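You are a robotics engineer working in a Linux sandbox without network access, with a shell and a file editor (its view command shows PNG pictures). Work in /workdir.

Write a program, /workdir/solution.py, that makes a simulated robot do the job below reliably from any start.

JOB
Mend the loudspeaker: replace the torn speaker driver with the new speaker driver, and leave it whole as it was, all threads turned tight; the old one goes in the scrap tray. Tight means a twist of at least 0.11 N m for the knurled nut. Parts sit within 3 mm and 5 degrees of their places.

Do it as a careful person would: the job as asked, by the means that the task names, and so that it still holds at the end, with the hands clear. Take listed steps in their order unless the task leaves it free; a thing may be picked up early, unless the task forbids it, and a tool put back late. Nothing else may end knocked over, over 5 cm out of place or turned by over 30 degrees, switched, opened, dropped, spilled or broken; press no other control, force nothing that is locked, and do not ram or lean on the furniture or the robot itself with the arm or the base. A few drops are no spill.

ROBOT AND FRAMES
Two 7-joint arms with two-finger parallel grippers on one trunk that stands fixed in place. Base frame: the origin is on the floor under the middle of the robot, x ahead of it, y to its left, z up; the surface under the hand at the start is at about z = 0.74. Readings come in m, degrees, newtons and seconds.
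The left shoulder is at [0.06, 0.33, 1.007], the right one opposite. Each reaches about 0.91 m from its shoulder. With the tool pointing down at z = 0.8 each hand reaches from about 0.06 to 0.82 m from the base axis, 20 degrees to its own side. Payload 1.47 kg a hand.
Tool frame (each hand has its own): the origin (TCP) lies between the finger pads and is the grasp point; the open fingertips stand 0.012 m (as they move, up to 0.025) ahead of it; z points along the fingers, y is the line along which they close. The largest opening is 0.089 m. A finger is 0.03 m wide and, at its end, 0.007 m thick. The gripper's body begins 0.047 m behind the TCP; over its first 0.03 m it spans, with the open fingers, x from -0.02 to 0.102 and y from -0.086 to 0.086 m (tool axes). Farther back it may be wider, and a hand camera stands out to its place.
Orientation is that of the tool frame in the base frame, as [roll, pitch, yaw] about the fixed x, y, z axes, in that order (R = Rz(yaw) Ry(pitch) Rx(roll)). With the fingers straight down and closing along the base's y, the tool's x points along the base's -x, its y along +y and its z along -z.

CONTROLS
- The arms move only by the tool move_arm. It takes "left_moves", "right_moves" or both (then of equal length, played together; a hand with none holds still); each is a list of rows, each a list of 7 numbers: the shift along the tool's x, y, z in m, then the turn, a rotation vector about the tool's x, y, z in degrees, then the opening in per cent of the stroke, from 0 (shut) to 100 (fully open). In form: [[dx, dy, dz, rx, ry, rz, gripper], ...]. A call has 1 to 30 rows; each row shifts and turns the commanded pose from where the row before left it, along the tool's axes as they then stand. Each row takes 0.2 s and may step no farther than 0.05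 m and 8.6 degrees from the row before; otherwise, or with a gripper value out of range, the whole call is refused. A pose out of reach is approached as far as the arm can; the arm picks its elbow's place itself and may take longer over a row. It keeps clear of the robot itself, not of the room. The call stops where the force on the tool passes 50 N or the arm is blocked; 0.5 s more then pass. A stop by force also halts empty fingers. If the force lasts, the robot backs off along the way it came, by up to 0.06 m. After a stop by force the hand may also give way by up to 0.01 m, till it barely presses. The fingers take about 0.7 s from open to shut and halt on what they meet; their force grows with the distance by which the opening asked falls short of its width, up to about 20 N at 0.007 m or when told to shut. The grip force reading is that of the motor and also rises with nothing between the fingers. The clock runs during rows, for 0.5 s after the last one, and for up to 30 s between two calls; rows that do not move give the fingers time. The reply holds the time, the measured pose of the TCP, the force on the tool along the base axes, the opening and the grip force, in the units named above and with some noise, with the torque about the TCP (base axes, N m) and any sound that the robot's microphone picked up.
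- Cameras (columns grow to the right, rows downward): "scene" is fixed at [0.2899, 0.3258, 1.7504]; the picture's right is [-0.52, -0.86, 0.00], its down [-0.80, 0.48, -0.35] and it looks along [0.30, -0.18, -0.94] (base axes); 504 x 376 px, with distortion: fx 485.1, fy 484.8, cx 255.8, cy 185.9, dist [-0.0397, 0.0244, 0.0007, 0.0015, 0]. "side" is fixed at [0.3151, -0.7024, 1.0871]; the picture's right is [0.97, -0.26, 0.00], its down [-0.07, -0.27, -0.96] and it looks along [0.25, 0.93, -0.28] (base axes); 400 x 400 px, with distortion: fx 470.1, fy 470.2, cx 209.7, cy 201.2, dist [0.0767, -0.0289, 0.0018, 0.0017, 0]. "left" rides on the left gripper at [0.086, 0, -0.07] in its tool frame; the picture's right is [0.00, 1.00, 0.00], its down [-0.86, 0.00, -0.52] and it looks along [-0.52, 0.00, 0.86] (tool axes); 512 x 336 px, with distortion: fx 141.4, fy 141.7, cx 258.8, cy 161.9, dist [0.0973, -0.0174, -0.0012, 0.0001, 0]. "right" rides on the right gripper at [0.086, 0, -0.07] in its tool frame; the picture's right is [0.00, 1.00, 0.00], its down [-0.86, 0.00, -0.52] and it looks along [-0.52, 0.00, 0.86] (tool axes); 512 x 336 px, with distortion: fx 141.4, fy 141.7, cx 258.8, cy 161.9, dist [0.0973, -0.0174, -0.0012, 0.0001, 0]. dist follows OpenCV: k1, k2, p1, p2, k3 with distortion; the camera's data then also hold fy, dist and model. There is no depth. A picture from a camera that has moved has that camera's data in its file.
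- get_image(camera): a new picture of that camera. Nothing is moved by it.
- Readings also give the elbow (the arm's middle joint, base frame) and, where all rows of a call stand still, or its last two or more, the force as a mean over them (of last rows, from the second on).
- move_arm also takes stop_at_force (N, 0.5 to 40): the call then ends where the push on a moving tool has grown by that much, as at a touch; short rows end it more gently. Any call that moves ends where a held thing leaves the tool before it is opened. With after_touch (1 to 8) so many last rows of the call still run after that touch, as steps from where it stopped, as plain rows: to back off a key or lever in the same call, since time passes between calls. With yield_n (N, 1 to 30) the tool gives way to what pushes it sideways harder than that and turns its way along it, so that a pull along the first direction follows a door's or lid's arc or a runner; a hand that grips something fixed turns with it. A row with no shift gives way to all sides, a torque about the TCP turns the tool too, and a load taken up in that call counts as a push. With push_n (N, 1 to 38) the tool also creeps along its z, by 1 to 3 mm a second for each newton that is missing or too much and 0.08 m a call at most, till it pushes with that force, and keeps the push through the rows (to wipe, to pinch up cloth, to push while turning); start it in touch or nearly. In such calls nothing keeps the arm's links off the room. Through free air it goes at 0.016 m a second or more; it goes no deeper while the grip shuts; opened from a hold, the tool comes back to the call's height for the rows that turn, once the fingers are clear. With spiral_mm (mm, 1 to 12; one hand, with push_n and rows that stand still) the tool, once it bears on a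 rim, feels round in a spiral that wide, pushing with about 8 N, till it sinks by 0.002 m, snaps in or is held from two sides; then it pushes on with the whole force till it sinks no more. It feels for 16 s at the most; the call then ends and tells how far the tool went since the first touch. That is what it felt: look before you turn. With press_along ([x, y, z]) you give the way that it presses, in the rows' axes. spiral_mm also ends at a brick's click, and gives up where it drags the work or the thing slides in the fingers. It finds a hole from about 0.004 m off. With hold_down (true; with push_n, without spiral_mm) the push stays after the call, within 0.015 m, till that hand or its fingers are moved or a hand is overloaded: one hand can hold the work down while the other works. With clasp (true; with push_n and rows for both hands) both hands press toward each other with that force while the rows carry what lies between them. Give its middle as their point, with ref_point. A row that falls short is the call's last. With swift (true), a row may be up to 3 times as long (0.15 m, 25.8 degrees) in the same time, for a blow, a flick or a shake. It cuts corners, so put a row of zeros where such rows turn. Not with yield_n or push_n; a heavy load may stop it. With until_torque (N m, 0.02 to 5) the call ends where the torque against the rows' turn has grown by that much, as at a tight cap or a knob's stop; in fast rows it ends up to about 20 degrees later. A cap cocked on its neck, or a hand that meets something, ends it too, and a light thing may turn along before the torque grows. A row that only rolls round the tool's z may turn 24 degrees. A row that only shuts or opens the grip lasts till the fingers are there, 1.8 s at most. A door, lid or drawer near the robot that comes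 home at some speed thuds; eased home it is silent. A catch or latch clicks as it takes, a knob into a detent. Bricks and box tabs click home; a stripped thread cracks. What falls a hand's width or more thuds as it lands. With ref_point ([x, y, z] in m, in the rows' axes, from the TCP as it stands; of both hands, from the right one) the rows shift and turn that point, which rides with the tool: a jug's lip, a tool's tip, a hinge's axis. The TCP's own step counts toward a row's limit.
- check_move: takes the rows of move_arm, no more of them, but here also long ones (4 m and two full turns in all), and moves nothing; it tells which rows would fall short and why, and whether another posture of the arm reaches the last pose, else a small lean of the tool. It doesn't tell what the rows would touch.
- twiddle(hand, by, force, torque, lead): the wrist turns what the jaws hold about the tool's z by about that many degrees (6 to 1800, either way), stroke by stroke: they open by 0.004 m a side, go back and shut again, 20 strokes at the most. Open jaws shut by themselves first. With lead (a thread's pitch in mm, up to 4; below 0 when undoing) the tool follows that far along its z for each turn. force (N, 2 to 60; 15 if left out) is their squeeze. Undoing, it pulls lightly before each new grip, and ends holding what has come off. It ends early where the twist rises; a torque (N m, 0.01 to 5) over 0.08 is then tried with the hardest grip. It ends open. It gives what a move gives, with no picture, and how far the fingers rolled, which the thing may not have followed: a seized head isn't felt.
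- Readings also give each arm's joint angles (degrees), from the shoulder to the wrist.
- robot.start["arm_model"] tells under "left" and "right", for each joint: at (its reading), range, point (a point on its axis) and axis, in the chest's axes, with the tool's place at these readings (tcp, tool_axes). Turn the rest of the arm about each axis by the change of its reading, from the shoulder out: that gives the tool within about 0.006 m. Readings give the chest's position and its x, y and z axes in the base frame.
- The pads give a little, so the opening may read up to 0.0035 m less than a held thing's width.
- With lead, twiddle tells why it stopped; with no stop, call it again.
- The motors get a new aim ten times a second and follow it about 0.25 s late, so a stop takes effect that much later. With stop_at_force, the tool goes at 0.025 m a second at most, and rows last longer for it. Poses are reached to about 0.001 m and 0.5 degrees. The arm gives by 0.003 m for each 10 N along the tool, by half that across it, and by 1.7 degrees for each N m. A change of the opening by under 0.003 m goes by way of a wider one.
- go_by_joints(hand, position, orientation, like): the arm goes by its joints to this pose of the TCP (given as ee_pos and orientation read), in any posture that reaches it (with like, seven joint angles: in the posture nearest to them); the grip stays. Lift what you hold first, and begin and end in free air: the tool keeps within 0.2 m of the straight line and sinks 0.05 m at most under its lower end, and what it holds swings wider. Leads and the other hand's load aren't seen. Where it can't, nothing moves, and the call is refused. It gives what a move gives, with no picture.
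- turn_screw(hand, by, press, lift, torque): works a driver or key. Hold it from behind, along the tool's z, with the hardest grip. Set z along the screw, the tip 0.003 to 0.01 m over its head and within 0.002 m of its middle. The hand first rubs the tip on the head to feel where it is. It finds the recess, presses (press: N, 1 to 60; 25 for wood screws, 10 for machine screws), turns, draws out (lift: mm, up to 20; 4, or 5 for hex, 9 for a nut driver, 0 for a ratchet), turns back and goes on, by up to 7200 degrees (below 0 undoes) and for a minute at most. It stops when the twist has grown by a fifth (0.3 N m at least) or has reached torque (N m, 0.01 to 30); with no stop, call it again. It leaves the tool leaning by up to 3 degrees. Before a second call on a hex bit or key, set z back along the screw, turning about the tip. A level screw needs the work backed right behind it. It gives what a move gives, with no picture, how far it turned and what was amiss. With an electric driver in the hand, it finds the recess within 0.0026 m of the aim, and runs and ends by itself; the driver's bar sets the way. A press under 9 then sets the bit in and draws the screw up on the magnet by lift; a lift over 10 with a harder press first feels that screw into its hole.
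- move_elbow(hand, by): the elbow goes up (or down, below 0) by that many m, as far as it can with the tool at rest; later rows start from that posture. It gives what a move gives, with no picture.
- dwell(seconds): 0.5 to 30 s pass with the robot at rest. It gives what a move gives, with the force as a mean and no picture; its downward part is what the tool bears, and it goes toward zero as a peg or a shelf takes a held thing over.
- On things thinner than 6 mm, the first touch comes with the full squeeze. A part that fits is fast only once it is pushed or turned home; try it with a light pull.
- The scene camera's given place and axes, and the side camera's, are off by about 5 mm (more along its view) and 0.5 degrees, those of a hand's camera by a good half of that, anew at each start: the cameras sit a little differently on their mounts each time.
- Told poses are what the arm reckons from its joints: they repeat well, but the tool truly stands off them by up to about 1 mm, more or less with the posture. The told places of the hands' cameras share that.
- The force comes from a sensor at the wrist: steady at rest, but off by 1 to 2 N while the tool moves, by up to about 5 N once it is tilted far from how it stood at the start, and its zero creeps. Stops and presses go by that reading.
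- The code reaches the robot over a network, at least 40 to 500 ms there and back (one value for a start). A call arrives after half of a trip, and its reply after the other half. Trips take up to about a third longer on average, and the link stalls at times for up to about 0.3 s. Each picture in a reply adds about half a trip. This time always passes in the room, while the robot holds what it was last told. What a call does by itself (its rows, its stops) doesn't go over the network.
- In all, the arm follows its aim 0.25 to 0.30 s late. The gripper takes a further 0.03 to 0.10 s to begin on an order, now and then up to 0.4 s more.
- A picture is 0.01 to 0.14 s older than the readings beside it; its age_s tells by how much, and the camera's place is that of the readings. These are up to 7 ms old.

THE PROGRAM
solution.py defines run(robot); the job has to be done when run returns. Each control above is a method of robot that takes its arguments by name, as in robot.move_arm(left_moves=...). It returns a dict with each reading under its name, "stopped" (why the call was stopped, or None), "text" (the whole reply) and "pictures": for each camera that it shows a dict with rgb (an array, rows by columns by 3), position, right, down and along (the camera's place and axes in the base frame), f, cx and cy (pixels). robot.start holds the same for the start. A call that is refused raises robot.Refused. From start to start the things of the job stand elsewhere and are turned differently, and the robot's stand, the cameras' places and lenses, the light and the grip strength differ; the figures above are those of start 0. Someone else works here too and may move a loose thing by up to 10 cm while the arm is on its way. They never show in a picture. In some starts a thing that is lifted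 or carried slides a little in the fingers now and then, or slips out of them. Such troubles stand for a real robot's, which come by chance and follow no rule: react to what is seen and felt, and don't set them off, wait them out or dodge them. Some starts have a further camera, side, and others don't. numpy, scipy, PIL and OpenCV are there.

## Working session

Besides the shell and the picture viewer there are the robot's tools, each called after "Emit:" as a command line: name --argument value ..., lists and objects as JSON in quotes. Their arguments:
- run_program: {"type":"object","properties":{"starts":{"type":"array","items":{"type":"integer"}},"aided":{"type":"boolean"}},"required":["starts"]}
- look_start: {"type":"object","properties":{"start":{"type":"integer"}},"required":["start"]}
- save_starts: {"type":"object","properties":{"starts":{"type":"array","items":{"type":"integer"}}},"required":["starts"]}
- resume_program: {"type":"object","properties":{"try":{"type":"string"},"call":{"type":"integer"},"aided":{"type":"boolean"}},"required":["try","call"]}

Start 0 reads:
time: 0.0
left_ee_pos: [0.4118, 0.3394, 1.0367]
left_orientation: [180.0, 0.0, 179.9]
left_contact_force: [0.0, 0.0, 0.0]
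left_ft_torque: [0.0, 0.0, 0.0]
left_grip_width: 0.0888
left_grip_force: 0.1
left_joint angles: [-54.1, -34.9, 40.6, 128.3, 22.1, 80.4, 157.1]
left_elbow: [0.0081, 0.201, 1.2701]
right_ee_pos: [0.3878, -0.0529, 1.0636]
right_orientation: [180.0, 0.0, 180.0]
right_contact_force: [0.0, 0.0, 0.0]
right_ft_torque: [0.0, 0.0, 0.0]
right_grip_width: 0.0888
right_grip_force: 0.0
right_joint angles: [36.3, -9.8, 3.6, 111.6, 0.6, 78.2, -140.3]
right_elbow: [0.06, -0.3262, 1.3048]
chest position: [0.0, 0.0001, 1.0071]
chest axes: [[1.0, 0.0, 0.0], [0.0, 1.0, 0.0], [0.0, 0.0, 1.0]]
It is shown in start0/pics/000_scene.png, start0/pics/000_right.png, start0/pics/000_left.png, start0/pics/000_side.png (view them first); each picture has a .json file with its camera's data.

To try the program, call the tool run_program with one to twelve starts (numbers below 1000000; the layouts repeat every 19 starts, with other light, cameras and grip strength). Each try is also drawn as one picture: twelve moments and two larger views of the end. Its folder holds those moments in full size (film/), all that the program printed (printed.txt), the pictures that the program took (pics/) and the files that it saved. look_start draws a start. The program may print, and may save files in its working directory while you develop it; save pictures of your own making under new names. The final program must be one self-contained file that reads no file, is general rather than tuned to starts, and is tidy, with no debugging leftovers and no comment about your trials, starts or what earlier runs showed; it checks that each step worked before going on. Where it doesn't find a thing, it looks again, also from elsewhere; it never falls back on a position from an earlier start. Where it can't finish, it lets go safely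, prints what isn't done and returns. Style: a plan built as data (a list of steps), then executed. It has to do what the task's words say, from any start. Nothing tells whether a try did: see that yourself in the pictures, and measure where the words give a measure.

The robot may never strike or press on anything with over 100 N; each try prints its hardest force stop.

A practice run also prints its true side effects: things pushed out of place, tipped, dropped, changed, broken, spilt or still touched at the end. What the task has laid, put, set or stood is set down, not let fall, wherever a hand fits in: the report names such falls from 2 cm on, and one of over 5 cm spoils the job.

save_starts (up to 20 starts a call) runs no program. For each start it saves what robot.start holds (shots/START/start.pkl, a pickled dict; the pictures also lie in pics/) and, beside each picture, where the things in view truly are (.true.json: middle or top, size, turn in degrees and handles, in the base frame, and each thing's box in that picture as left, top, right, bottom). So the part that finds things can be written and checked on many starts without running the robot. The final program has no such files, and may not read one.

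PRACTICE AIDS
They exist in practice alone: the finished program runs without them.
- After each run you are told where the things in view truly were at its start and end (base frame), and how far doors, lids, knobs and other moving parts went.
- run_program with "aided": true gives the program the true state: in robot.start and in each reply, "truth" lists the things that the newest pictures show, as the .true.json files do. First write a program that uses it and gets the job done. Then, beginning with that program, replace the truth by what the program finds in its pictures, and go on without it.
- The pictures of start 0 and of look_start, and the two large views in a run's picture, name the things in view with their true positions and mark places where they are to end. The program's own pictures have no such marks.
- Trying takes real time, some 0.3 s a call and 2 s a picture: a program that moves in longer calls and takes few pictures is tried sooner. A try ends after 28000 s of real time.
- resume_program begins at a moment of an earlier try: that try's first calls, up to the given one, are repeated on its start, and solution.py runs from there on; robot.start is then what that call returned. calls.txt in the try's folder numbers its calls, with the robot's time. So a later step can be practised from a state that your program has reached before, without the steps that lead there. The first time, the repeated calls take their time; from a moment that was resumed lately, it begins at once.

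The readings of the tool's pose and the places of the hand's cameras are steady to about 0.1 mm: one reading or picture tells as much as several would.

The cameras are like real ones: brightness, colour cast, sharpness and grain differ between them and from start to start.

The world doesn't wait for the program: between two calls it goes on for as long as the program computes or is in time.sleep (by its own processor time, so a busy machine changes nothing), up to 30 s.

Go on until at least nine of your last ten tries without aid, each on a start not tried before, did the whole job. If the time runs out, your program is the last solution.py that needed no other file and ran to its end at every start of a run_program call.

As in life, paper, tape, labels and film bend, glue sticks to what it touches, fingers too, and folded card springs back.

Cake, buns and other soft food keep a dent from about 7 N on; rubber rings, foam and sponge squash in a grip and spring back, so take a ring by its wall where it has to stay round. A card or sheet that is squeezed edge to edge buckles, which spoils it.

```bash
cd /workdir; ls -laR . | head -50; cat start0/pics/*.json; nproc; python3 -V
```

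```text
.:
total 16
drwxr-xr-x  4 agent agent 4096 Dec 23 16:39 .
drwxr-xr-x 22 root  root  4096 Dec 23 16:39 ..
drwxr-xr-x  2 agent agent 4096 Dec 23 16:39 pics
drwxr-xr-x  3 agent agent 4096 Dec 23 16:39 start0

./pics:
total 8
drwxr-xr-x 2 agent agent 4096 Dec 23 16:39 .
drwxr-xr-x 4 agent agent 4096 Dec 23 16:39 ..

./start0:
total 12
drwxr-xr-x 3 agent agent 4096 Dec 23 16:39 .
drwxr-xr-x 4 agent agent 4096 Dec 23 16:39 ..
drwxr-xr-x 2 agent agent 4096 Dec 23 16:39 pics

./start0/pics:
total 1020
drwxr-xr-x 2 agent agent   4096 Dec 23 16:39 .
drwxr-xr-x 3 agent agent   4096 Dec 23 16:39 ..
-rw-r--r-- 1 agent agent    275 Jan  1  1970 000_left.json
-rw-r--r-- 1 agent agent 261959 Jan  1  1970 000_left.png
-rw-r--r-- 1 agent agent    275 Jan  1  1970 000_right.json
-rw-r--r-- 1 agent agent 245965 Jan  1  1970 000_right.png
-rw-r--r-- 1 agent agent    275 Jan  1  1970 000_scene.json
-rw-r--r-- 1 agent agent 270062 Jan  1  1970 000_scene.png
-rw-r--r-- 1 agent agent    276 Jan  1  1970 000_side.json
-rw-r--r-- 1 agent agent 235193 Jan  1  1970 000_side.png
{"position": [0.3255, 0.3404, 1.1074], "right": [-0.0002, 1.0, 0.0008], "down": [0.8561, -0.0003, 0.5168], "along": [0.5168, 0.0009, -0.8561], "f": 141.4, "cx": 258.8, "cy": 161.9, "fy": 141.7, "dist": [0.0973, -0.0174, -0.0012, 0.0001, 0], "model": "radial", "age_s": 0.118}{"position": [0.3014, -0.0533, 1.1338], "right": [-0.0011, 1.0, -0.0002], "down": [0.8563, 0.001, 0.5164], "along": [0.5164, 0.0003, -0.8563], "f": 141.4, "cx": 258.8, "cy": 161.9, "fy": 141.7, "dist": [0.0973, -0.0174, -0.0012, 0.0001, 0], "model": "radial", "age_s": 0.089}{"position": [0.2899, 0.3258, 1.7504], "right": [-0.5168, -0.8561, 0.0], "down": [-0.803, 0.4848, -0.3467], "along": [0.2968, -0.1792, -0.938], "f": 485.1, "cx": 255.8, "cy": 185.9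, "fy": 484.8, "dist": [-0.0397, 0.0244, 0.0007, 0.0015, 0], "model": "radial", "age_s": 0.096}{"position": [0.3151, -0.7024, 1.0871], "right": [0.9663, -0.2576, 0.0], "down": [-0.0732, -0.2745, -0.9588], "along": [0.247, 0.9264, -0.2841], "f": 470.1, "cx": 209.7, "cy": 201.2, "fy": 470.2, "dist": [0.0767, -0.0289, 0.0018, 0.0017, 0], "model": "radial", "age_s": 0.096}2
Python 3.13.15
```

View /workdir/start0/pics/000_scene.png

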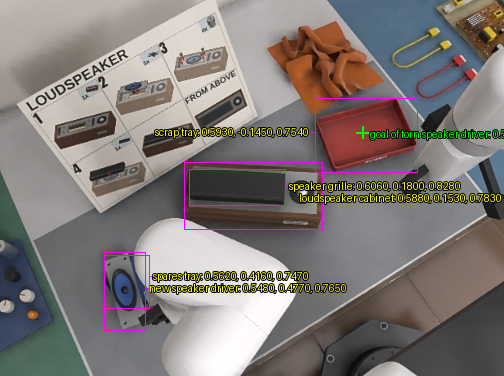

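View /workdir/start0/pics/000_right.png

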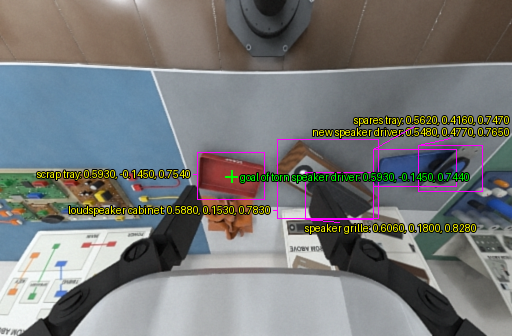

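View /workdir/start0/pics/000_left.png

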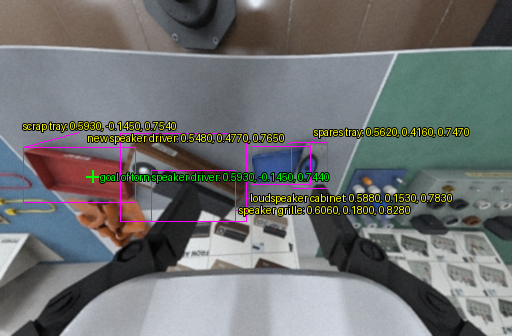

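View /workdir/start0/pics/000_side.png

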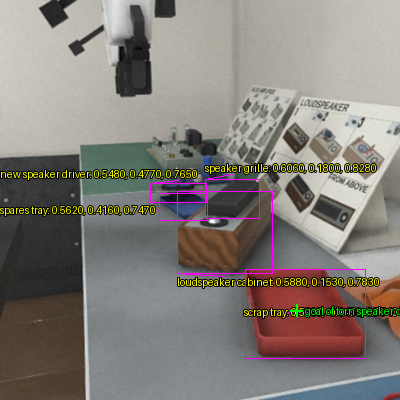

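Emit:
save_starts --starts '[0,1,2,3,4,5,6,7,8,9,10,11,12,13,14,15,16,17,18]'

```text
shots/0: start.pkl, pics/000_scene.true.json, pics/000_right.true.json, pics/000_left.true.json, pics/000_side.true.json
shots/1: start.pkl, pics/000_scene.true.json, pics/000_right.true.json, pics/000_left.true.json, pics/000_side.true.json
shots/2: start.pkl, pics/000_scene.true.json, pics/000_right.true.json, pics/000_left.true.json, pics/000_side.true.json
shots/3: start.pkl, pics/000_scene.true.json, pics/000_right.true.json, pics/000_left.true.json, pics/000_side.true.json
shots/4: start.pkl, pics/000_scene.true.json, pics/000_right.true.json, pics/000_left.true.json, pics/000_side.true.json
shots/5: start.pkl, pics/000_scene.true.json, pics/000_right.true.json, pics/000_left.true.json, pics/000_side.true.json
shots/6: start.pkl, pics/000_scene.true.json, pics/000_right.true.json, pics/000_left.true.json, pics/000_side.true.json
shots/7: start.pkl, pics/000_scene.true.json, pics/000_right.true.json, pics/000_left.true.json, pics/000_side.true.json
shots/8: start.pkl, pics/000_scene.true.json, pics/000_right.true.json, pics/000_left.true.json, pics/000_side.true.json
shots/9: start.pkl, pics/000_scene.true.json, pics/000_right.true.json, pics/000_left.true.json, pics/000_side.true.json
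shots/10: start.pkl, pics/000_scene.true.json, pics/000_right.true.json, pics/000_left.true.json, pics/000_side.true.json
shots/11: start.pkl, pics/000_scene.true.json, pics/000_right.true.json, pics/000_left.true.json, pics/000_side.true.json
shots/12: start.pkl, pics/000_scene.true.json, pics/000_right.true.json, pics/000_left.true.json, pics/000_side.true.json
shots/13: start.pkl, pics/000_scene.true.json, pics/000_right.true.json, pics/000_left.true.json, pics/000_side.true.json
shots/14: start.pkl, pics/000_scene.true.json, pics/000_right.true.json, pics/000_left.true.json, pics/000_side.true.json
shots/15: start.pkl, pics/000_scene.true.json, pics/000_right.true.json, pics/000_left.true.json, pics/000_side.true.json
shots/16: start.pkl, pics/000_scene.true.json, pics/000_right.true.json, pics/000_left.true.json, pics/000_side.true.json
shots/17: start.pkl, pics/000_scene.true.json, pics/000_right.true.json, pics/000_left.true.json, pics/000_side.true.json
shots/18: start.pkl, pics/000_scene.true.json, pics/000_right.true.json, pics/000_left.true.json, pics/000_side.true.json
```

```bash
cd /workdir; ls -R shots/0; cat shots/0/pics/000_scene.true.json; echo; python3 -c "
import pickle
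s=pickle.load(open('shots/0/start.pkl','rb'))
for k,v in s.items():
    if k=='pictures':
        for c,p in v.items(): print(c,{a:(b.shape if a=='rgb' else b) for a,b in p.items()})
    else: print(k,repr(v))
"
```

```text
shots/0:
pics
start.pkl

shots/0/pics:
000_left.json
000_left.png
000_left.true.json
000_right.json
000_right.png
000_right.true.json
000_scene.json
000_scene.png
000_scene.true.json
000_side.json
000_side.png
000_side.true.json
{"time_s": 0.0, "things": [{"name": "loudspeaker cabinet", "centre": [0.588, 0.153, 0.783], "size": [0.28, 0.11, 0.087], "yaw": -124.0, "tilt": 0, "foot_top_z": [0.74, 0.827], "box": [184, 162, 322, 229]}, {"name": "new speaker driver", "centre": [0.548, 0.477, 0.765], "size": [0.144, 0.052, 0.043], "yaw": 170.0, "tilt": 0, "foot_top_z": [0.744, 0.787], "box": [104, 252, 145, 330]}, {"name": "speaker grille", "centre": [0.606, 0.18, 0.828], "size": [0.19, 0.059, 0.026], "yaw": -124.0, "tilt": 0, "foot_top_z": [0.815, 0.841], "box": [189, 169, 285, 205]}, {"name": "speaker scrap", "top": [0.593, -0.145, 0.744], "size": [0.194, 0.124], "yaw": -104.0}, {"name": "spares tray", "centre": [0.562, 0.416, 0.747], "size": [0.18, 0.1, 0.014], "yaw": -80.0, "tilt": 0, "foot_top_z": [0.74, 0.754], "box": [104, 255, 149, 308]}, {"name": "scrap tray", "centre": [0.593, -0.145, 0.754], "size": [0.2, 0.13, 0.028], "yaw": -104.0, "tilt": 0, "foot_top_z": [0.74, 0.768], "box": [315, 98, 417, 172]}]}
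stopped None
text 'time: 0.0\nleft_ee_pos: [0.4118, 0.3394, 1.0367]\nleft_orientation: [180.0, 0.0, 179.9]\nleft_contact_force: [0.0, 0.0, 0.0]\nleft_ft_torque: [0.0, 0.0, 0.0]\nleft_grip_width: 0.0888\nleft_grip_force: 0.1\nleft_joint angles: [-54.1, -34.9, 40.6, 128.3, 22.1, 80.4, 157.1]\nleft_elbow: [0.0081, 0.201, 1.2701]\nright_ee_pos: [0.3878, -0.0529, 1.0636]\nright_orientation: [180.0, 0.0, 180.0]\nright_contact_force: [0.0, 0.0, 0.0]\nright_ft_torque: [0.0, 0.0, 0.0]\nright_grip_width: 0.0888\nright_grip_force: 0.0\nright_joint angles: [36.3, -9.8, 3.6, 111.6, 0.6, 78.2, -140.3]\nright_elbow: [0.06, -0.3262, 1.3048]\nchest position: [0.0, 0.0001, 1.0071]\nchest axes: [[1.0, 0.0, 0.0], [0.0, 1.0, 0.0], [0.0, 0.0, 1.0]]'
time 0.0
left_ee_pos [0.4118, 0.3394, 1.0367]
left_orientation [180.0, 0.0, 179.9]
left_contact_force [0.0, 0.0, 0.0]
left_ft_torque [0.0, 0.0, 0.0]
left_grip_width 0.0888
left_grip_force 0.1
left_joint angles [-54.1, -34.9, 40.6, 128.3, 22.1, 80.4, 157.1]
left_elbow [0.0081, 0.201, 1.2701]
right_ee_pos [0.3878, -0.0529, 1.0636]
right_orientation [180.0, 0.0, 180.0]
right_contact_force [0.0, 0.0, 0.0]
right_ft_torque [0.0, 0.0, 0.0]
right_grip_width 0.0888
right_grip_force 0.0
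right_joint angles [36.3, -9.8, 3.6, 111.6, 0.6, 78.2, -140.3]
right_elbow [0.06, -0.3262, 1.3048]
chest position [0.0, 0.0001, 1.0071]
chest axes [[1.0, 0.0, 0.0], [0.0, 1.0, 0.0], [0.0, 0.0, 1.0]]
scene {'position': array([0.2899, 0.3258, 1.7504]), 'right': array([-0.5168, -0.8561,  0.    ]), 'down': array([-0.803 ,  0.4848, -0.3467]), 'along': array([ 0.2968, -0.1792, -0.938 ]), 'f': 485.1, 'cx': 255.8, 'cy': 185.9, 'fy': 484.8, 'dist': array([-0.0397,  0.0244,  0.0007,  0.0015,  0.    ]), 'model': 'radial', 'age_s': 0.096, 'rgb': (376, 504, 3)}
right {'position': array([ 0.3014, -0.0533,  1.1338]), 'right': array([-1.1e-03,  1.0e+00, -2.0e-04]), 'down': array([0.8563, 0.001 , 0.5164]), 'along': array([ 5.164e-01,  3.000e-04, -8.563e-01]), 'f': 141.4, 'cx': 258.8, 'cy': 161.9, 'fy': 141.7, 'dist': array([ 0.0973, -0.0174, -0.0012,  0.0001,  0.    ]), 'model': 'radial', 'age_s': 0.089, 'rgb': (336, 512, 3)}
left {'position': array([0.3255, 0.3404, 1.1074]), 'right': array([-2.e-04,  1.e+00,  8.e-04]), 'down': array([ 8.561e-01, -3.000e-04,  5.168e-01]), 'along': array([ 0.5168,  0.0009, -0.8561]), 'f': 141.4, 'cx': 258.8, 'cy': 161.9, 'fy': 141.7, 'dist': array([ 0.0973, -0.0174, -0.0012,  0.0001,  0.    ]), 'model': 'radial', 'age_s': 0.118, 'rgb': (336, 512, 3)}
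side {'position': array([ 0.3151, -0.7024,  1.0871]), 'right': array([ 0.9663, -0.2576,  0.    ]), 'down': array([-0.0732, -0.2745, -0.9588]), 'along': array([ 0.247 ,  0.9264, -0.2841]), 'f': 470.1, 'cx': 209.7, 'cy': 201.2, 'fy': 470.2, 'dist': array([ 0.0767, -0.0289,  0.0018,  0.0017,  0.    ]), 'model': 'radial', 'age_s': 0.096, 'rgb': (400, 400, 3)}
arm_model {'left': {'at': [-54.08, -34.9, 40.6, 128.31, 22.13, 80.38, 157.06], 'range': [[-175.0, 175.0], [-116.0, 118.0], [-175.0, 175.0], [-3.0, 181.0], [-175.0, 175.0], [-95.0, 178.0], [-175.0, 175.0]], 'point': [[0.06, 0.33, 0.0], [0.06, 0.33, 0.0], [-0.0384, 0.1942, 0.2403], [0.0085, 0.2007, 0.2631], [0.342, 0.3097, 0.2765], [0.342, 0.3097, 0.2765], [0.412, 0.3393, 0.1794]], 'axis': [[0.0, 0.0, -1.0], [-0.8098, 0.5867, 0.0], [0.3357, 0.4633, -0.8202], [-0.3017, 0.8777, 0.3723], [-0.9083, -0.3833, 0.1675], [-0.3887, 0.9214, 0.001], [0.0007, -0.0008, 1.0]], 'slides': [False, False, False, False, False, False, False], 'tcp': [0.4119, 0.3394, 0.0297], 'tool_axes': [[-1.0, 0.0012, 0.0007], [0.0012, 1.0, 0.0008], [-0.0007, 0.0008, -1.0]]}, 'right': {'at': [36.27, -9.77, 3.58, 111.57, 0.63, 78.23, -140.32], 'range': [[-175.0, 175.0], [-116.0, 118.0], [-175.0, 175.0], [-3.0, 181.0], [-175.0, 175.0], [-95.0, 178.0], [-175.0, 175.0]], 'point': [[0.06, -0.33, 0.0], [0.06, -0.33, 0.0], [0.0199, -0.3594, 0.2888], [0.0596, -0.3262, 0.2976], [0.3294, -0.1015, 0.3033], [0.3294, -0.1015, 0.3033], [0.3878, -0.053, 0.2063]], 'axis': [[0.0, 0.0, 1.0], [-0.5915, 0.8063, 0.0], [-0.1368, -0.1004, 0.9855], [-0.64, 0.7683, -0.0106], [0.7535, 0.6248, -0.2049], [-0.6383, 0.7698, 0.0001], [-0.0008, -0.0005, -1.0]], 'slides': [False, False, False, False, False, False, False], 'tcp': [0.3877, -0.0531, 0.0565], 'tool_axes': [[-1.0, 0.0003, 0.0008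], [0.0003, 1.0, -0.0005], [-0.0008, -0.0005, -1.0]]}}
```

```bash
cd /workdir; mkdir -p my; cat > mont.py <<'E'
import sys
from PIL import Image
def mont(files,out,cols,scale=1):
    ims=[Image.open(f).convert('RGB') for f in files]
    w=max(i.width for i in ims);h=max(i.height for i in ims)
    rows=(len(ims)+cols-1)//cols
    M=Image.new('RGB',(w*cols,h*rows))
    for k,i in enumerate(ims): M.paste(i,((k%cols)*w,(k//cols)*h))
    if scale!=1: M=M.resize((int(M.width*scale),int(M.height*scale)),Image.LANCZOS)
    M.save(out)
if __name__=='__main__':
    mont(sys.argv[4:],sys.argv[1],int(sys.argv[2]),float(sys.argv[3]))
E
python3 mont.py my/a.png 3 1 shots/{0,1,2,3,4,5,6,7,8}/pics/000_scene.png
python3 mont.py my/b.png 4 1 shots/{9,10,11,12,13,14,15,16,17,18}/pics/000_scene.png
python3 - <<'E'
import json,pickle,glob
for s in range(19):
    T={}
    for f in glob.glob(f'shots/{s}/pics/*.true.json'):
        for t in json.load(open(f))['things']: T[t['name']]=t
    st=pickle.load(open(f'shots/{s}/start.pkl','rb'))
    print(s,list(st['pictures']),st['left_ee_pos'],st['right_ee_pos'],st['chest position'], st['pictures']['scene']['position'])
    for n,t in sorted(T.items()): print('   ',n,t.get('centre',t.get('top')),t['size'],t['yaw'],t.get('tilt'),t.get('foot_top_z'))
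E
```

```text
0 ['scene', 'right', 'left', 'side'] [0.4118, 0.3394, 1.0367] [0.3878, -0.0529, 1.0636] [0.0, 0.0001, 1.0071] [0.2899 0.3258 1.7504]
    loudspeaker cabinet [0.588, 0.153, 0.783] [0.28, 0.11, 0.087] -124.0 0 [0.74, 0.827]
    new speaker driver [0.548, 0.477, 0.765] [0.144, 0.052, 0.043] 170.0 0 [0.744, 0.787]
    scrap tray [0.593, -0.145, 0.754] [0.2, 0.13, 0.028] -104.0 0 [0.74, 0.768]
    spares tray [0.562, 0.416, 0.747] [0.18, 0.1, 0.014] -80.0 0 [0.74, 0.754]
    speaker grille [0.606, 0.18, 0.828] [0.19, 0.059, 0.026] -124.0 0 [0.815, 0.841]
    speaker scrap [0.593, -0.145, 0.744] [0.194, 0.124] -104.0 None None
1 ['scene', 'right', 'left', 'side'] [0.3748, 0.2711, 1.1011] [0.381, -0.0904, 1.0823] [-0.0, 0.0, 1.0071] [0.3761 0.1845 1.7905]
    loudspeaker cabinet [0.717, 0.173, 0.783] [0.28, 0.11, 0.087] -94.0 0 [0.74, 0.827]
    new speaker driver [0.497, 0.45, 0.761] [0.144, 0.052, 0.043] 15.0 0 [0.74, 0.783]
    scrap tray [0.597, -0.167, 0.754] [0.2, 0.13, 0.028] -69.0 0 [0.74, 0.768]
    speaker grille [0.719, 0.205, 0.828] [0.19, 0.059, 0.026] -94.0 0 [0.815, 0.841]
    speaker scrap [0.597, -0.167, 0.744] [0.194, 0.124] -69.0 None None
2 ['scene', 'right', 'left', 'side'] [0.3972, 0.2377, 1.0799] [0.4331, -0.1634, 1.0327] [-0.0, 0.0, 1.0069] [ 0.1901 -0.1839  2.0953]
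    loudspeaker cabinet [0.528, 0.06, 0.783] [0.28, 0.11, 0.087] -104.0 0 [0.74, 0.827]
    new speaker driver [0.719, 0.27, 0.761] [0.144, 0.052, 0.043] 33.0 0 [0.74, 0.783]
    scrap tray [0.614, -0.221, 0.754] [0.2, 0.13, 0.028] -102.0 0 [0.74, 0.768]
    spares tray [0.589, 0.387, 0.747] [0.18, 0.1, 0.014] -125.0 0 [0.74, 0.754]
    speaker grille [0.535, 0.091, 0.828] [0.19, 0.059, 0.026] -104.0 0 [0.815, 0.841]
    speaker scrap [0.614, -0.221, 0.744] [0.194, 0.124] -102.0 None None
3 ['scene', 'right', 'left', 'side'] [0.4021, 0.2277, 1.0543] [0.3803, -0.0934, 1.0863] [0.0001, 0.0001, 1.0069] [0.3966 0.1266 1.7918]
    loudspeaker cabinet [0.616, 0.158, 0.783] [0.28, 0.11, 0.087] -132.0 0 [0.74, 0.827]
    new speaker driver [0.771, 0.427, 0.761] [0.144, 0.052, 0.043] 99.0 0 [0.74, 0.783]
    scrap tray [0.617, -0.114, 0.754] [0.2, 0.13, 0.028] -107.0 0 [0.74, 0.768]
    spares tray [0.613, 0.468, 0.747] [0.18, 0.1, 0.014] -96.0 0 [0.74, 0.754]
    speaker grille [0.638, 0.182, 0.828] [0.19, 0.059, 0.026] -132.0 0 [0.815, 0.841]
    speaker scrap [0.617, -0.114, 0.744] [0.194, 0.124] -107.0 None None
4 ['scene', 'right', 'left', 'side'] [0.4397, 0.3367, 1.0088] [0.4625, -0.0136, 1.1022] [-0.0002, -0.0, 1.0069] [0.0429 0.3393 2.0932]
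    loudspeaker cabinet [0.465, 0.17, 0.783] [0.28, 0.11, 0.087] -112.0 0 [0.74, 0.827]
    new speaker driver [0.486, 0.511, 0.761] [0.144, 0.052, 0.043] -107.0 0 [0.74, 0.783]
    pilot bulb [0.6, 0.66, 0.765] [0.015, 0.015, 0.034] -90.0 0 [0.748, 0.782]
    scrap tray [0.558, -0.128, 0.754] [0.2, 0.13, 0.028] -84.0 0 [0.74, 0.768]
    spares tray [0.617, 0.431, 0.747] [0.18, 0.1, 0.014] -84.0 0 [0.74, 0.754]
    speaker grille [0.477, 0.199, 0.828] [0.19, 0.059, 0.026] -112.0 0 [0.815, 0.841]
    speaker scrap [0.558, -0.128, 0.744] [0.194, 0.124] -84.0 None None
5 ['scene', 'right', 'left', 'side'] [0.4769, 0.4003, 1.0612] [0.5033, -0.016, 1.0144] [-0.0001, 0.0001, 1.007] [0.1758 0.0505 1.7574]
    loudspeaker cabinet [0.583, 0.189, 0.783] [0.28, 0.11, 0.087] -102.0 0 [0.74, 0.827]
    loudspeaker leaflet [0.825, 0.339, 0.873] [0.42, 0.193, 0.265] -100.0 0 [0.74, 1.005]
    new speaker driver [0.552, 0.443, 0.765] [0.144, 0.052, 0.043] -76.0 0 [0.744, 0.787]
    pilot bulb [0.6, 0.71, 0.765] [0.015, 0.015, 0.034] -90.0 0 [0.748, 0.782]Traceback (most recent call last):
  File "<stdin>", line 8, in <module>
KeyError: 'size'
```

View /workdir/my/a.png

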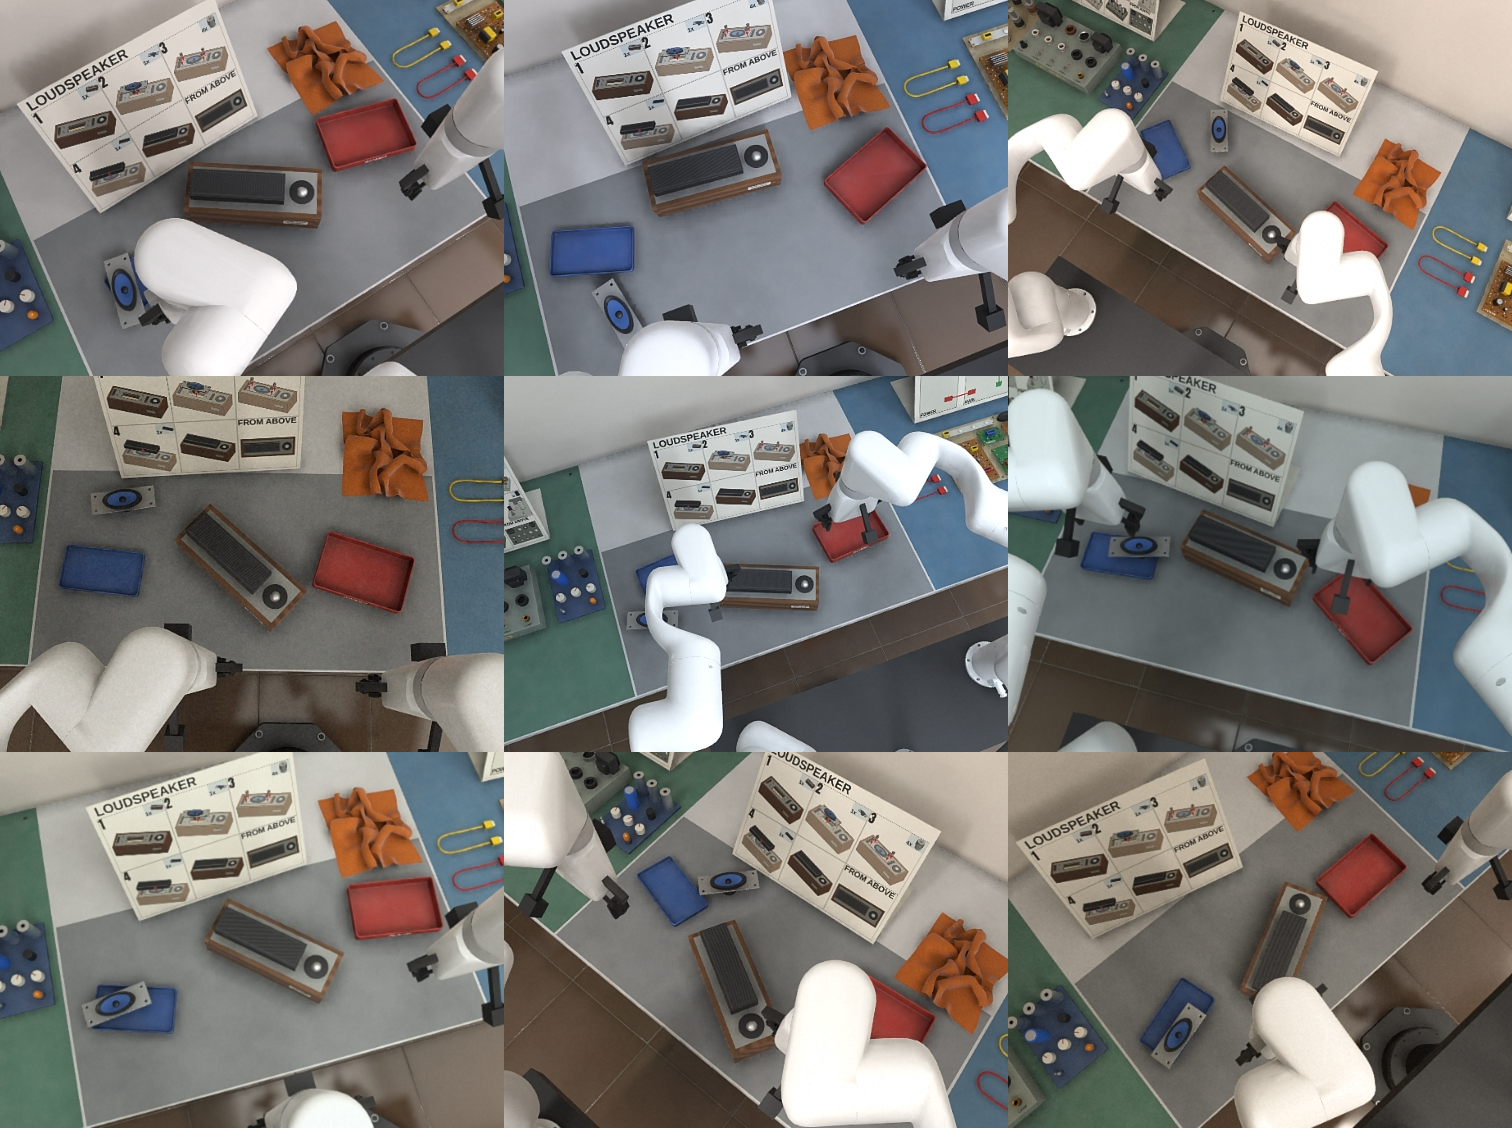

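View /workdir/my/b.png

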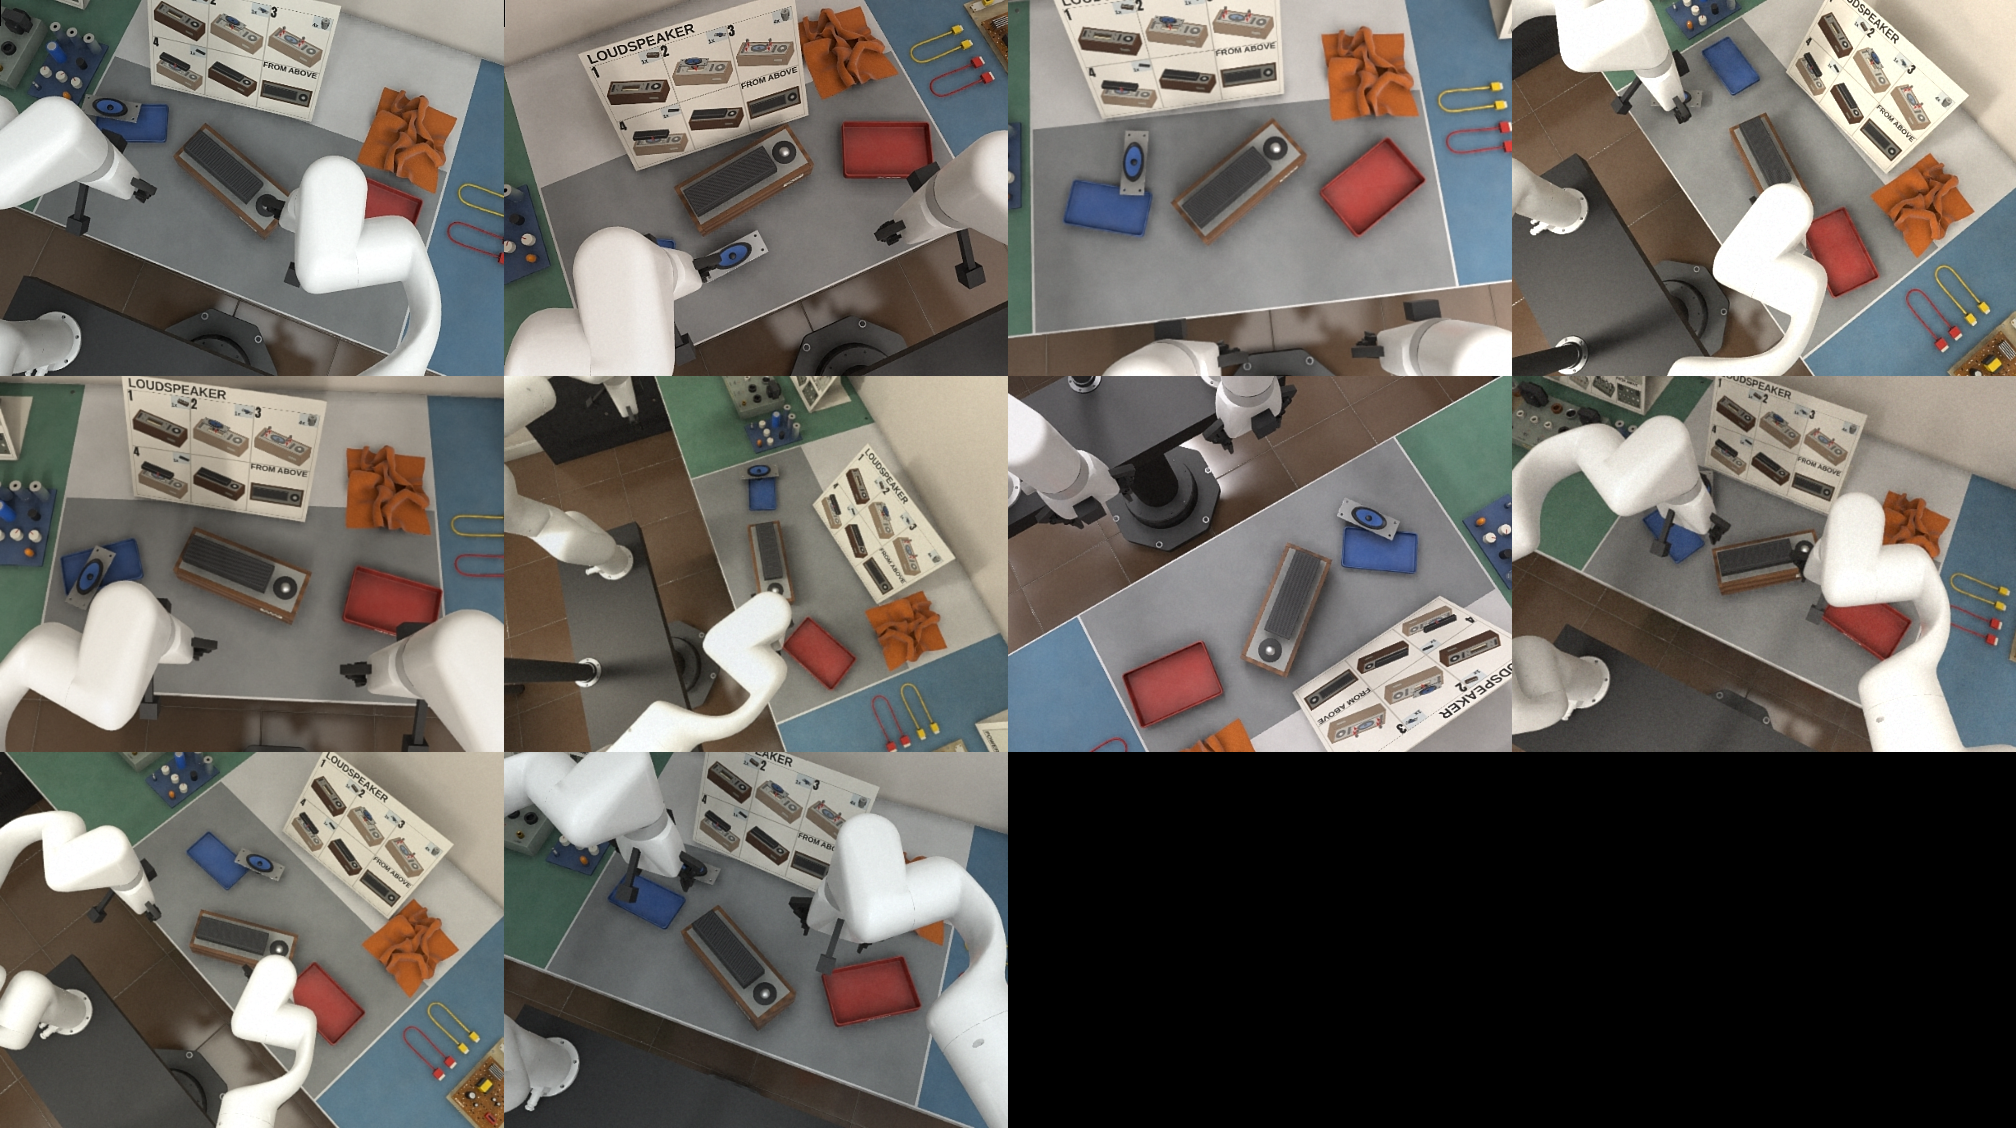

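```bash
cd /workdir; python3 - <<'E'
import json,pickle,glob
for s in range(19):
    T={}
    for f in glob.glob(f'shots/{s}/pics/*.true.json'):
        for t in json.load(open(f))['things']: T[t['name']]=t
    st=pickle.load(open(f'shots/{s}/start.pkl','rb'))
    print(s,len(st['pictures']),st['left_ee_pos'],st['right_ee_pos'], st['pictures']['scene']['position'],st['pictures']['scene']['f'],st['pictures']['left']['f'])
    for n,t in sorted(T.items()):
        if n in('speaker scrap','speaker grille','pilot bulb'):continue
        print('   ',n,t.get('centre',t.get('top')),t.get('yaw'), t.get('size') if n not in ('loudspeaker cabinet','new speaker driver','scrap tray','spares tray') else '')
from PIL import Image
im=Image.open('shots/10/pics/000_scene.png').crop((60,0,330,240)).resize((1350,1200),Image.LANCZOS);im.save('my/a.png')
E
```

```text
0 4 [0.4118, 0.3394, 1.0367] [0.3878, -0.0529, 1.0636] [0.2899 0.3258 1.7504] 485.1 141.4
    loudspeaker cabinet [0.588, 0.153, 0.783] -124.0 
    new speaker driver [0.548, 0.477, 0.765] 170.0 
    scrap tray [0.593, -0.145, 0.754] -104.0 
    spares tray [0.562, 0.416, 0.747] -80.0 
1 4 [0.3748, 0.2711, 1.1011] [0.381, -0.0904, 1.0823] [0.3761 0.1845 1.7905] 485.1 141.4
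    loudspeaker cabinet [0.717, 0.173, 0.783] -94.0 
    new speaker driver [0.497, 0.45, 0.761] 15.0 
    scrap tray [0.597, -0.167, 0.754] -69.0 
2 4 [0.3972, 0.2377, 1.0799] [0.4331, -0.1634, 1.0327] [ 0.1901 -0.1839  2.0953] 485.1 141.4
    loudspeaker cabinet [0.528, 0.06, 0.783] -104.0 
    new speaker driver [0.719, 0.27, 0.761] 33.0 
    scrap tray [0.614, -0.221, 0.754] -102.0 
    spares tray [0.589, 0.387, 0.747] -125.0 
3 4 [0.4021, 0.2277, 1.0543] [0.3803, -0.0934, 1.0863] [0.3966 0.1266 1.7918] 485.1 141.4
    loudspeaker cabinet [0.616, 0.158, 0.783] -132.0 
    new speaker driver [0.771, 0.427, 0.761] 99.0 
    scrap tray [0.617, -0.114, 0.754] -107.0 
    spares tray [0.613, 0.468, 0.747] -96.0 
4 4 [0.4397, 0.3367, 1.0088] [0.4625, -0.0136, 1.1022] [0.0429 0.3393 2.0932] 485.1 141.4
    loudspeaker cabinet [0.465, 0.17, 0.783] -112.0 
    new speaker driver [0.486, 0.511, 0.761] -107.0 
    scrap tray [0.558, -0.128, 0.754] -84.0 
    spares tray [0.617, 0.431, 0.747] -84.0 
5 4 [0.4769, 0.4003, 1.0612] [0.5033, -0.016, 1.0144] [0.1758 0.0505 1.7574] 454.9 141.4
    loudspeaker cabinet [0.583, 0.189, 0.783] -102.0 
    loudspeaker leaflet [0.825, 0.339, 0.873] -100.0 [0.42, 0.193, 0.265]
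    new speaker driver [0.552, 0.443, 0.765] -76.0 
    red loom [0.62, -0.336, 0.743] None None
    scrap tray [0.522, -0.099, 0.754] -129.0 
    screen cloth [0.809, -0.122, 0.753] None None
    spares tray [0.531, 0.489, 0.747] -85.0 
6 4 [0.3417, 0.1915, 1.1147] [0.495, -0.0902, 1.083] [0.3968 0.2335 1.8153] 485.1 141.4
    loudspeaker cabinet [0.659, 0.136, 0.783] -131.0 
    new speaker driver [0.633, 0.494, 0.765] -83.0 
    scrap tray [0.693, -0.163, 0.754] -99.0 
7 4 [0.4599, 0.4218, 1.0913] [0.4632, 0.0013, 1.0495] [ 0.2964 -0.0307  1.7474] 485.1 141.4
    loudspeaker cabinet [0.55, 0.23, 0.783] -120.0 
    new speaker driver [0.753, 0.416, 0.761] 136.0 
    scrap tray [0.698, -0.047, 0.754] -87.0 
    spares tray [0.661, 0.521, 0.747] -106.0 
8 4 [0.4444, 0.361, 1.067] [0.4557, -0.0781, 1.0068] [0.4362 0.3997 1.7878] 434.9 141.4
    loudspeaker cabinet [0.587, 0.216, 0.783] -63.0 
    new speaker driver [0.587, 0.535, 0.765] -75.0 
    scrap tray [0.601, -0.059, 0.754] -89.0 
    spares tray [0.621, 0.519, 0.747] -73.0 
9 4 [0.4024, 0.2283, 1.0436] [0.4505, -0.1056, 1.0404] [ 0.2962 -0.0772  1.808 ] 456.9 141.4
    loudspeaker cabinet [0.54, 0.08, 0.783] -110.0 
    new speaker driver [0.606, 0.436, 0.765] -80.0 
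    scrap tray [0.597, -0.245, 0.754] -92.0 
    spares tray [0.597, 0.383, 0.747] -70.0 
10 4 [0.4451, 0.3094, 1.0477] [0.3861, -0.0648, 1.0567] [0.3562 0.1959 1.7211] 456.0 141.4
    loudspeaker cabinet [0.628, 0.125, 0.783] -82.0 
    new speaker driver [0.486, 0.212, 0.761] -86.0 
    scrap tray [0.574, -0.201, 0.754] -113.0 
    spares tray [0.567, 0.416, 0.747] -118.0 
11 4 [0.3667, 0.1375, 1.1013] [0.3557, -0.1635, 1.094] [0.4449 0.0266 1.7856] 485.1 141.4
    loudspeaker cabinet [0.672, 0.047, 0.783] -55.0 
    new speaker driver [0.743, 0.273, 0.761] 172.0 
12 4 [0.4451, 0.2765, 1.01] [0.4517, -0.1025, 1.008] [ 0.3712 -0.1751  1.7561] 386.6 141.4
    loudspeaker cabinet [0.57, 0.087, 0.783] -100.0 
    new speaker driver [0.483, 0.42, 0.761] -38.0 
    scrap tray [0.585, -0.19, 0.754] -103.0 
    spares tray [0.675, 0.431, 0.747] -92.0 
13 4 [0.409, 0.218, 1.0335] [0.3717, -0.1207, 1.1139] [0.3032 0.0708 1.8099] 485.1 141.4
    loudspeaker cabinet [0.611, 0.114, 0.783] -110.0 
    new speaker driver [0.595, 0.455, 0.765] -21.0 
    scrap tray [0.564, -0.222, 0.754] -104.0 
    spares tray [0.628, 0.443, 0.747] -72.0 
14 4 [0.302, 0.6493, 1.0211] [0.4493, -0.11, 1.0289] [ 0.4013 -0.192   1.8532] 334.1 141.4
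    loudspeaker cabinet [0.558, 0.125, 0.783] -101.0 
    new speaker driver [0.65, 0.482, 0.765] 166.0 
    scrap tray [0.602, -0.194, 0.754] -62.0 
15 4 [0.4006, 0.2323, 1.065] [0.3867, -0.0618, 1.0629] [0.7293 0.068  1.7968] 440.2 141.4
    loudspeaker cabinet [0.693, 0.145, 0.783] -53.0 
    new speaker driver [0.607, 0.427, 0.761] 35.0 
16 4 [0.4337, 0.1609, 1.0659] [0.4447, -0.1274, 1.0437] [ 0.1613 -0.1271  1.7781] 403.5 141.4
    loudspeaker cabinet [0.536, 0.046, 0.783] -53.0 
    new speaker driver [0.663, 0.312, 0.761] -151.0 
    scrap tray [0.506, -0.25, 0.754] -102.0 
    spares tray [0.517, 0.338, 0.747] -116.0 
17 4 [0.3892, 0.3111, 1.0698] [0.4605, -0.0419, 1.0071] [ 0.3211 -0.1419  2.0888] 485.1 141.4
    loudspeaker cabinet [0.545, 0.145, 0.783] -57.0 
    new speaker driver [0.743, 0.299, 0.761] -68.0 
    scrap tray [0.598, -0.122, 0.754] -89.0 
    spares tray [0.665, 0.401, 0.747] -86.0 
18 4 [0.4343, 0.1607, 1.0616] [0.4332, -0.1628, 1.0427] [ 0.0906 -0.1527  1.7457] 444.4 141.4
    loudspeaker cabinet [0.408, 0.021, 0.783] -121.0 
    loudspeaker leaflet [0.791, 0.056, 0.873] -97.0 [0.42, 0.193, 0.265]
    new speaker driver [0.622, 0.231, 0.761] 87.0 
    scrap tray [0.464, -0.284, 0.754] -59.0 
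    spares tray [0.509, 0.312, 0.747] -98.0 
```

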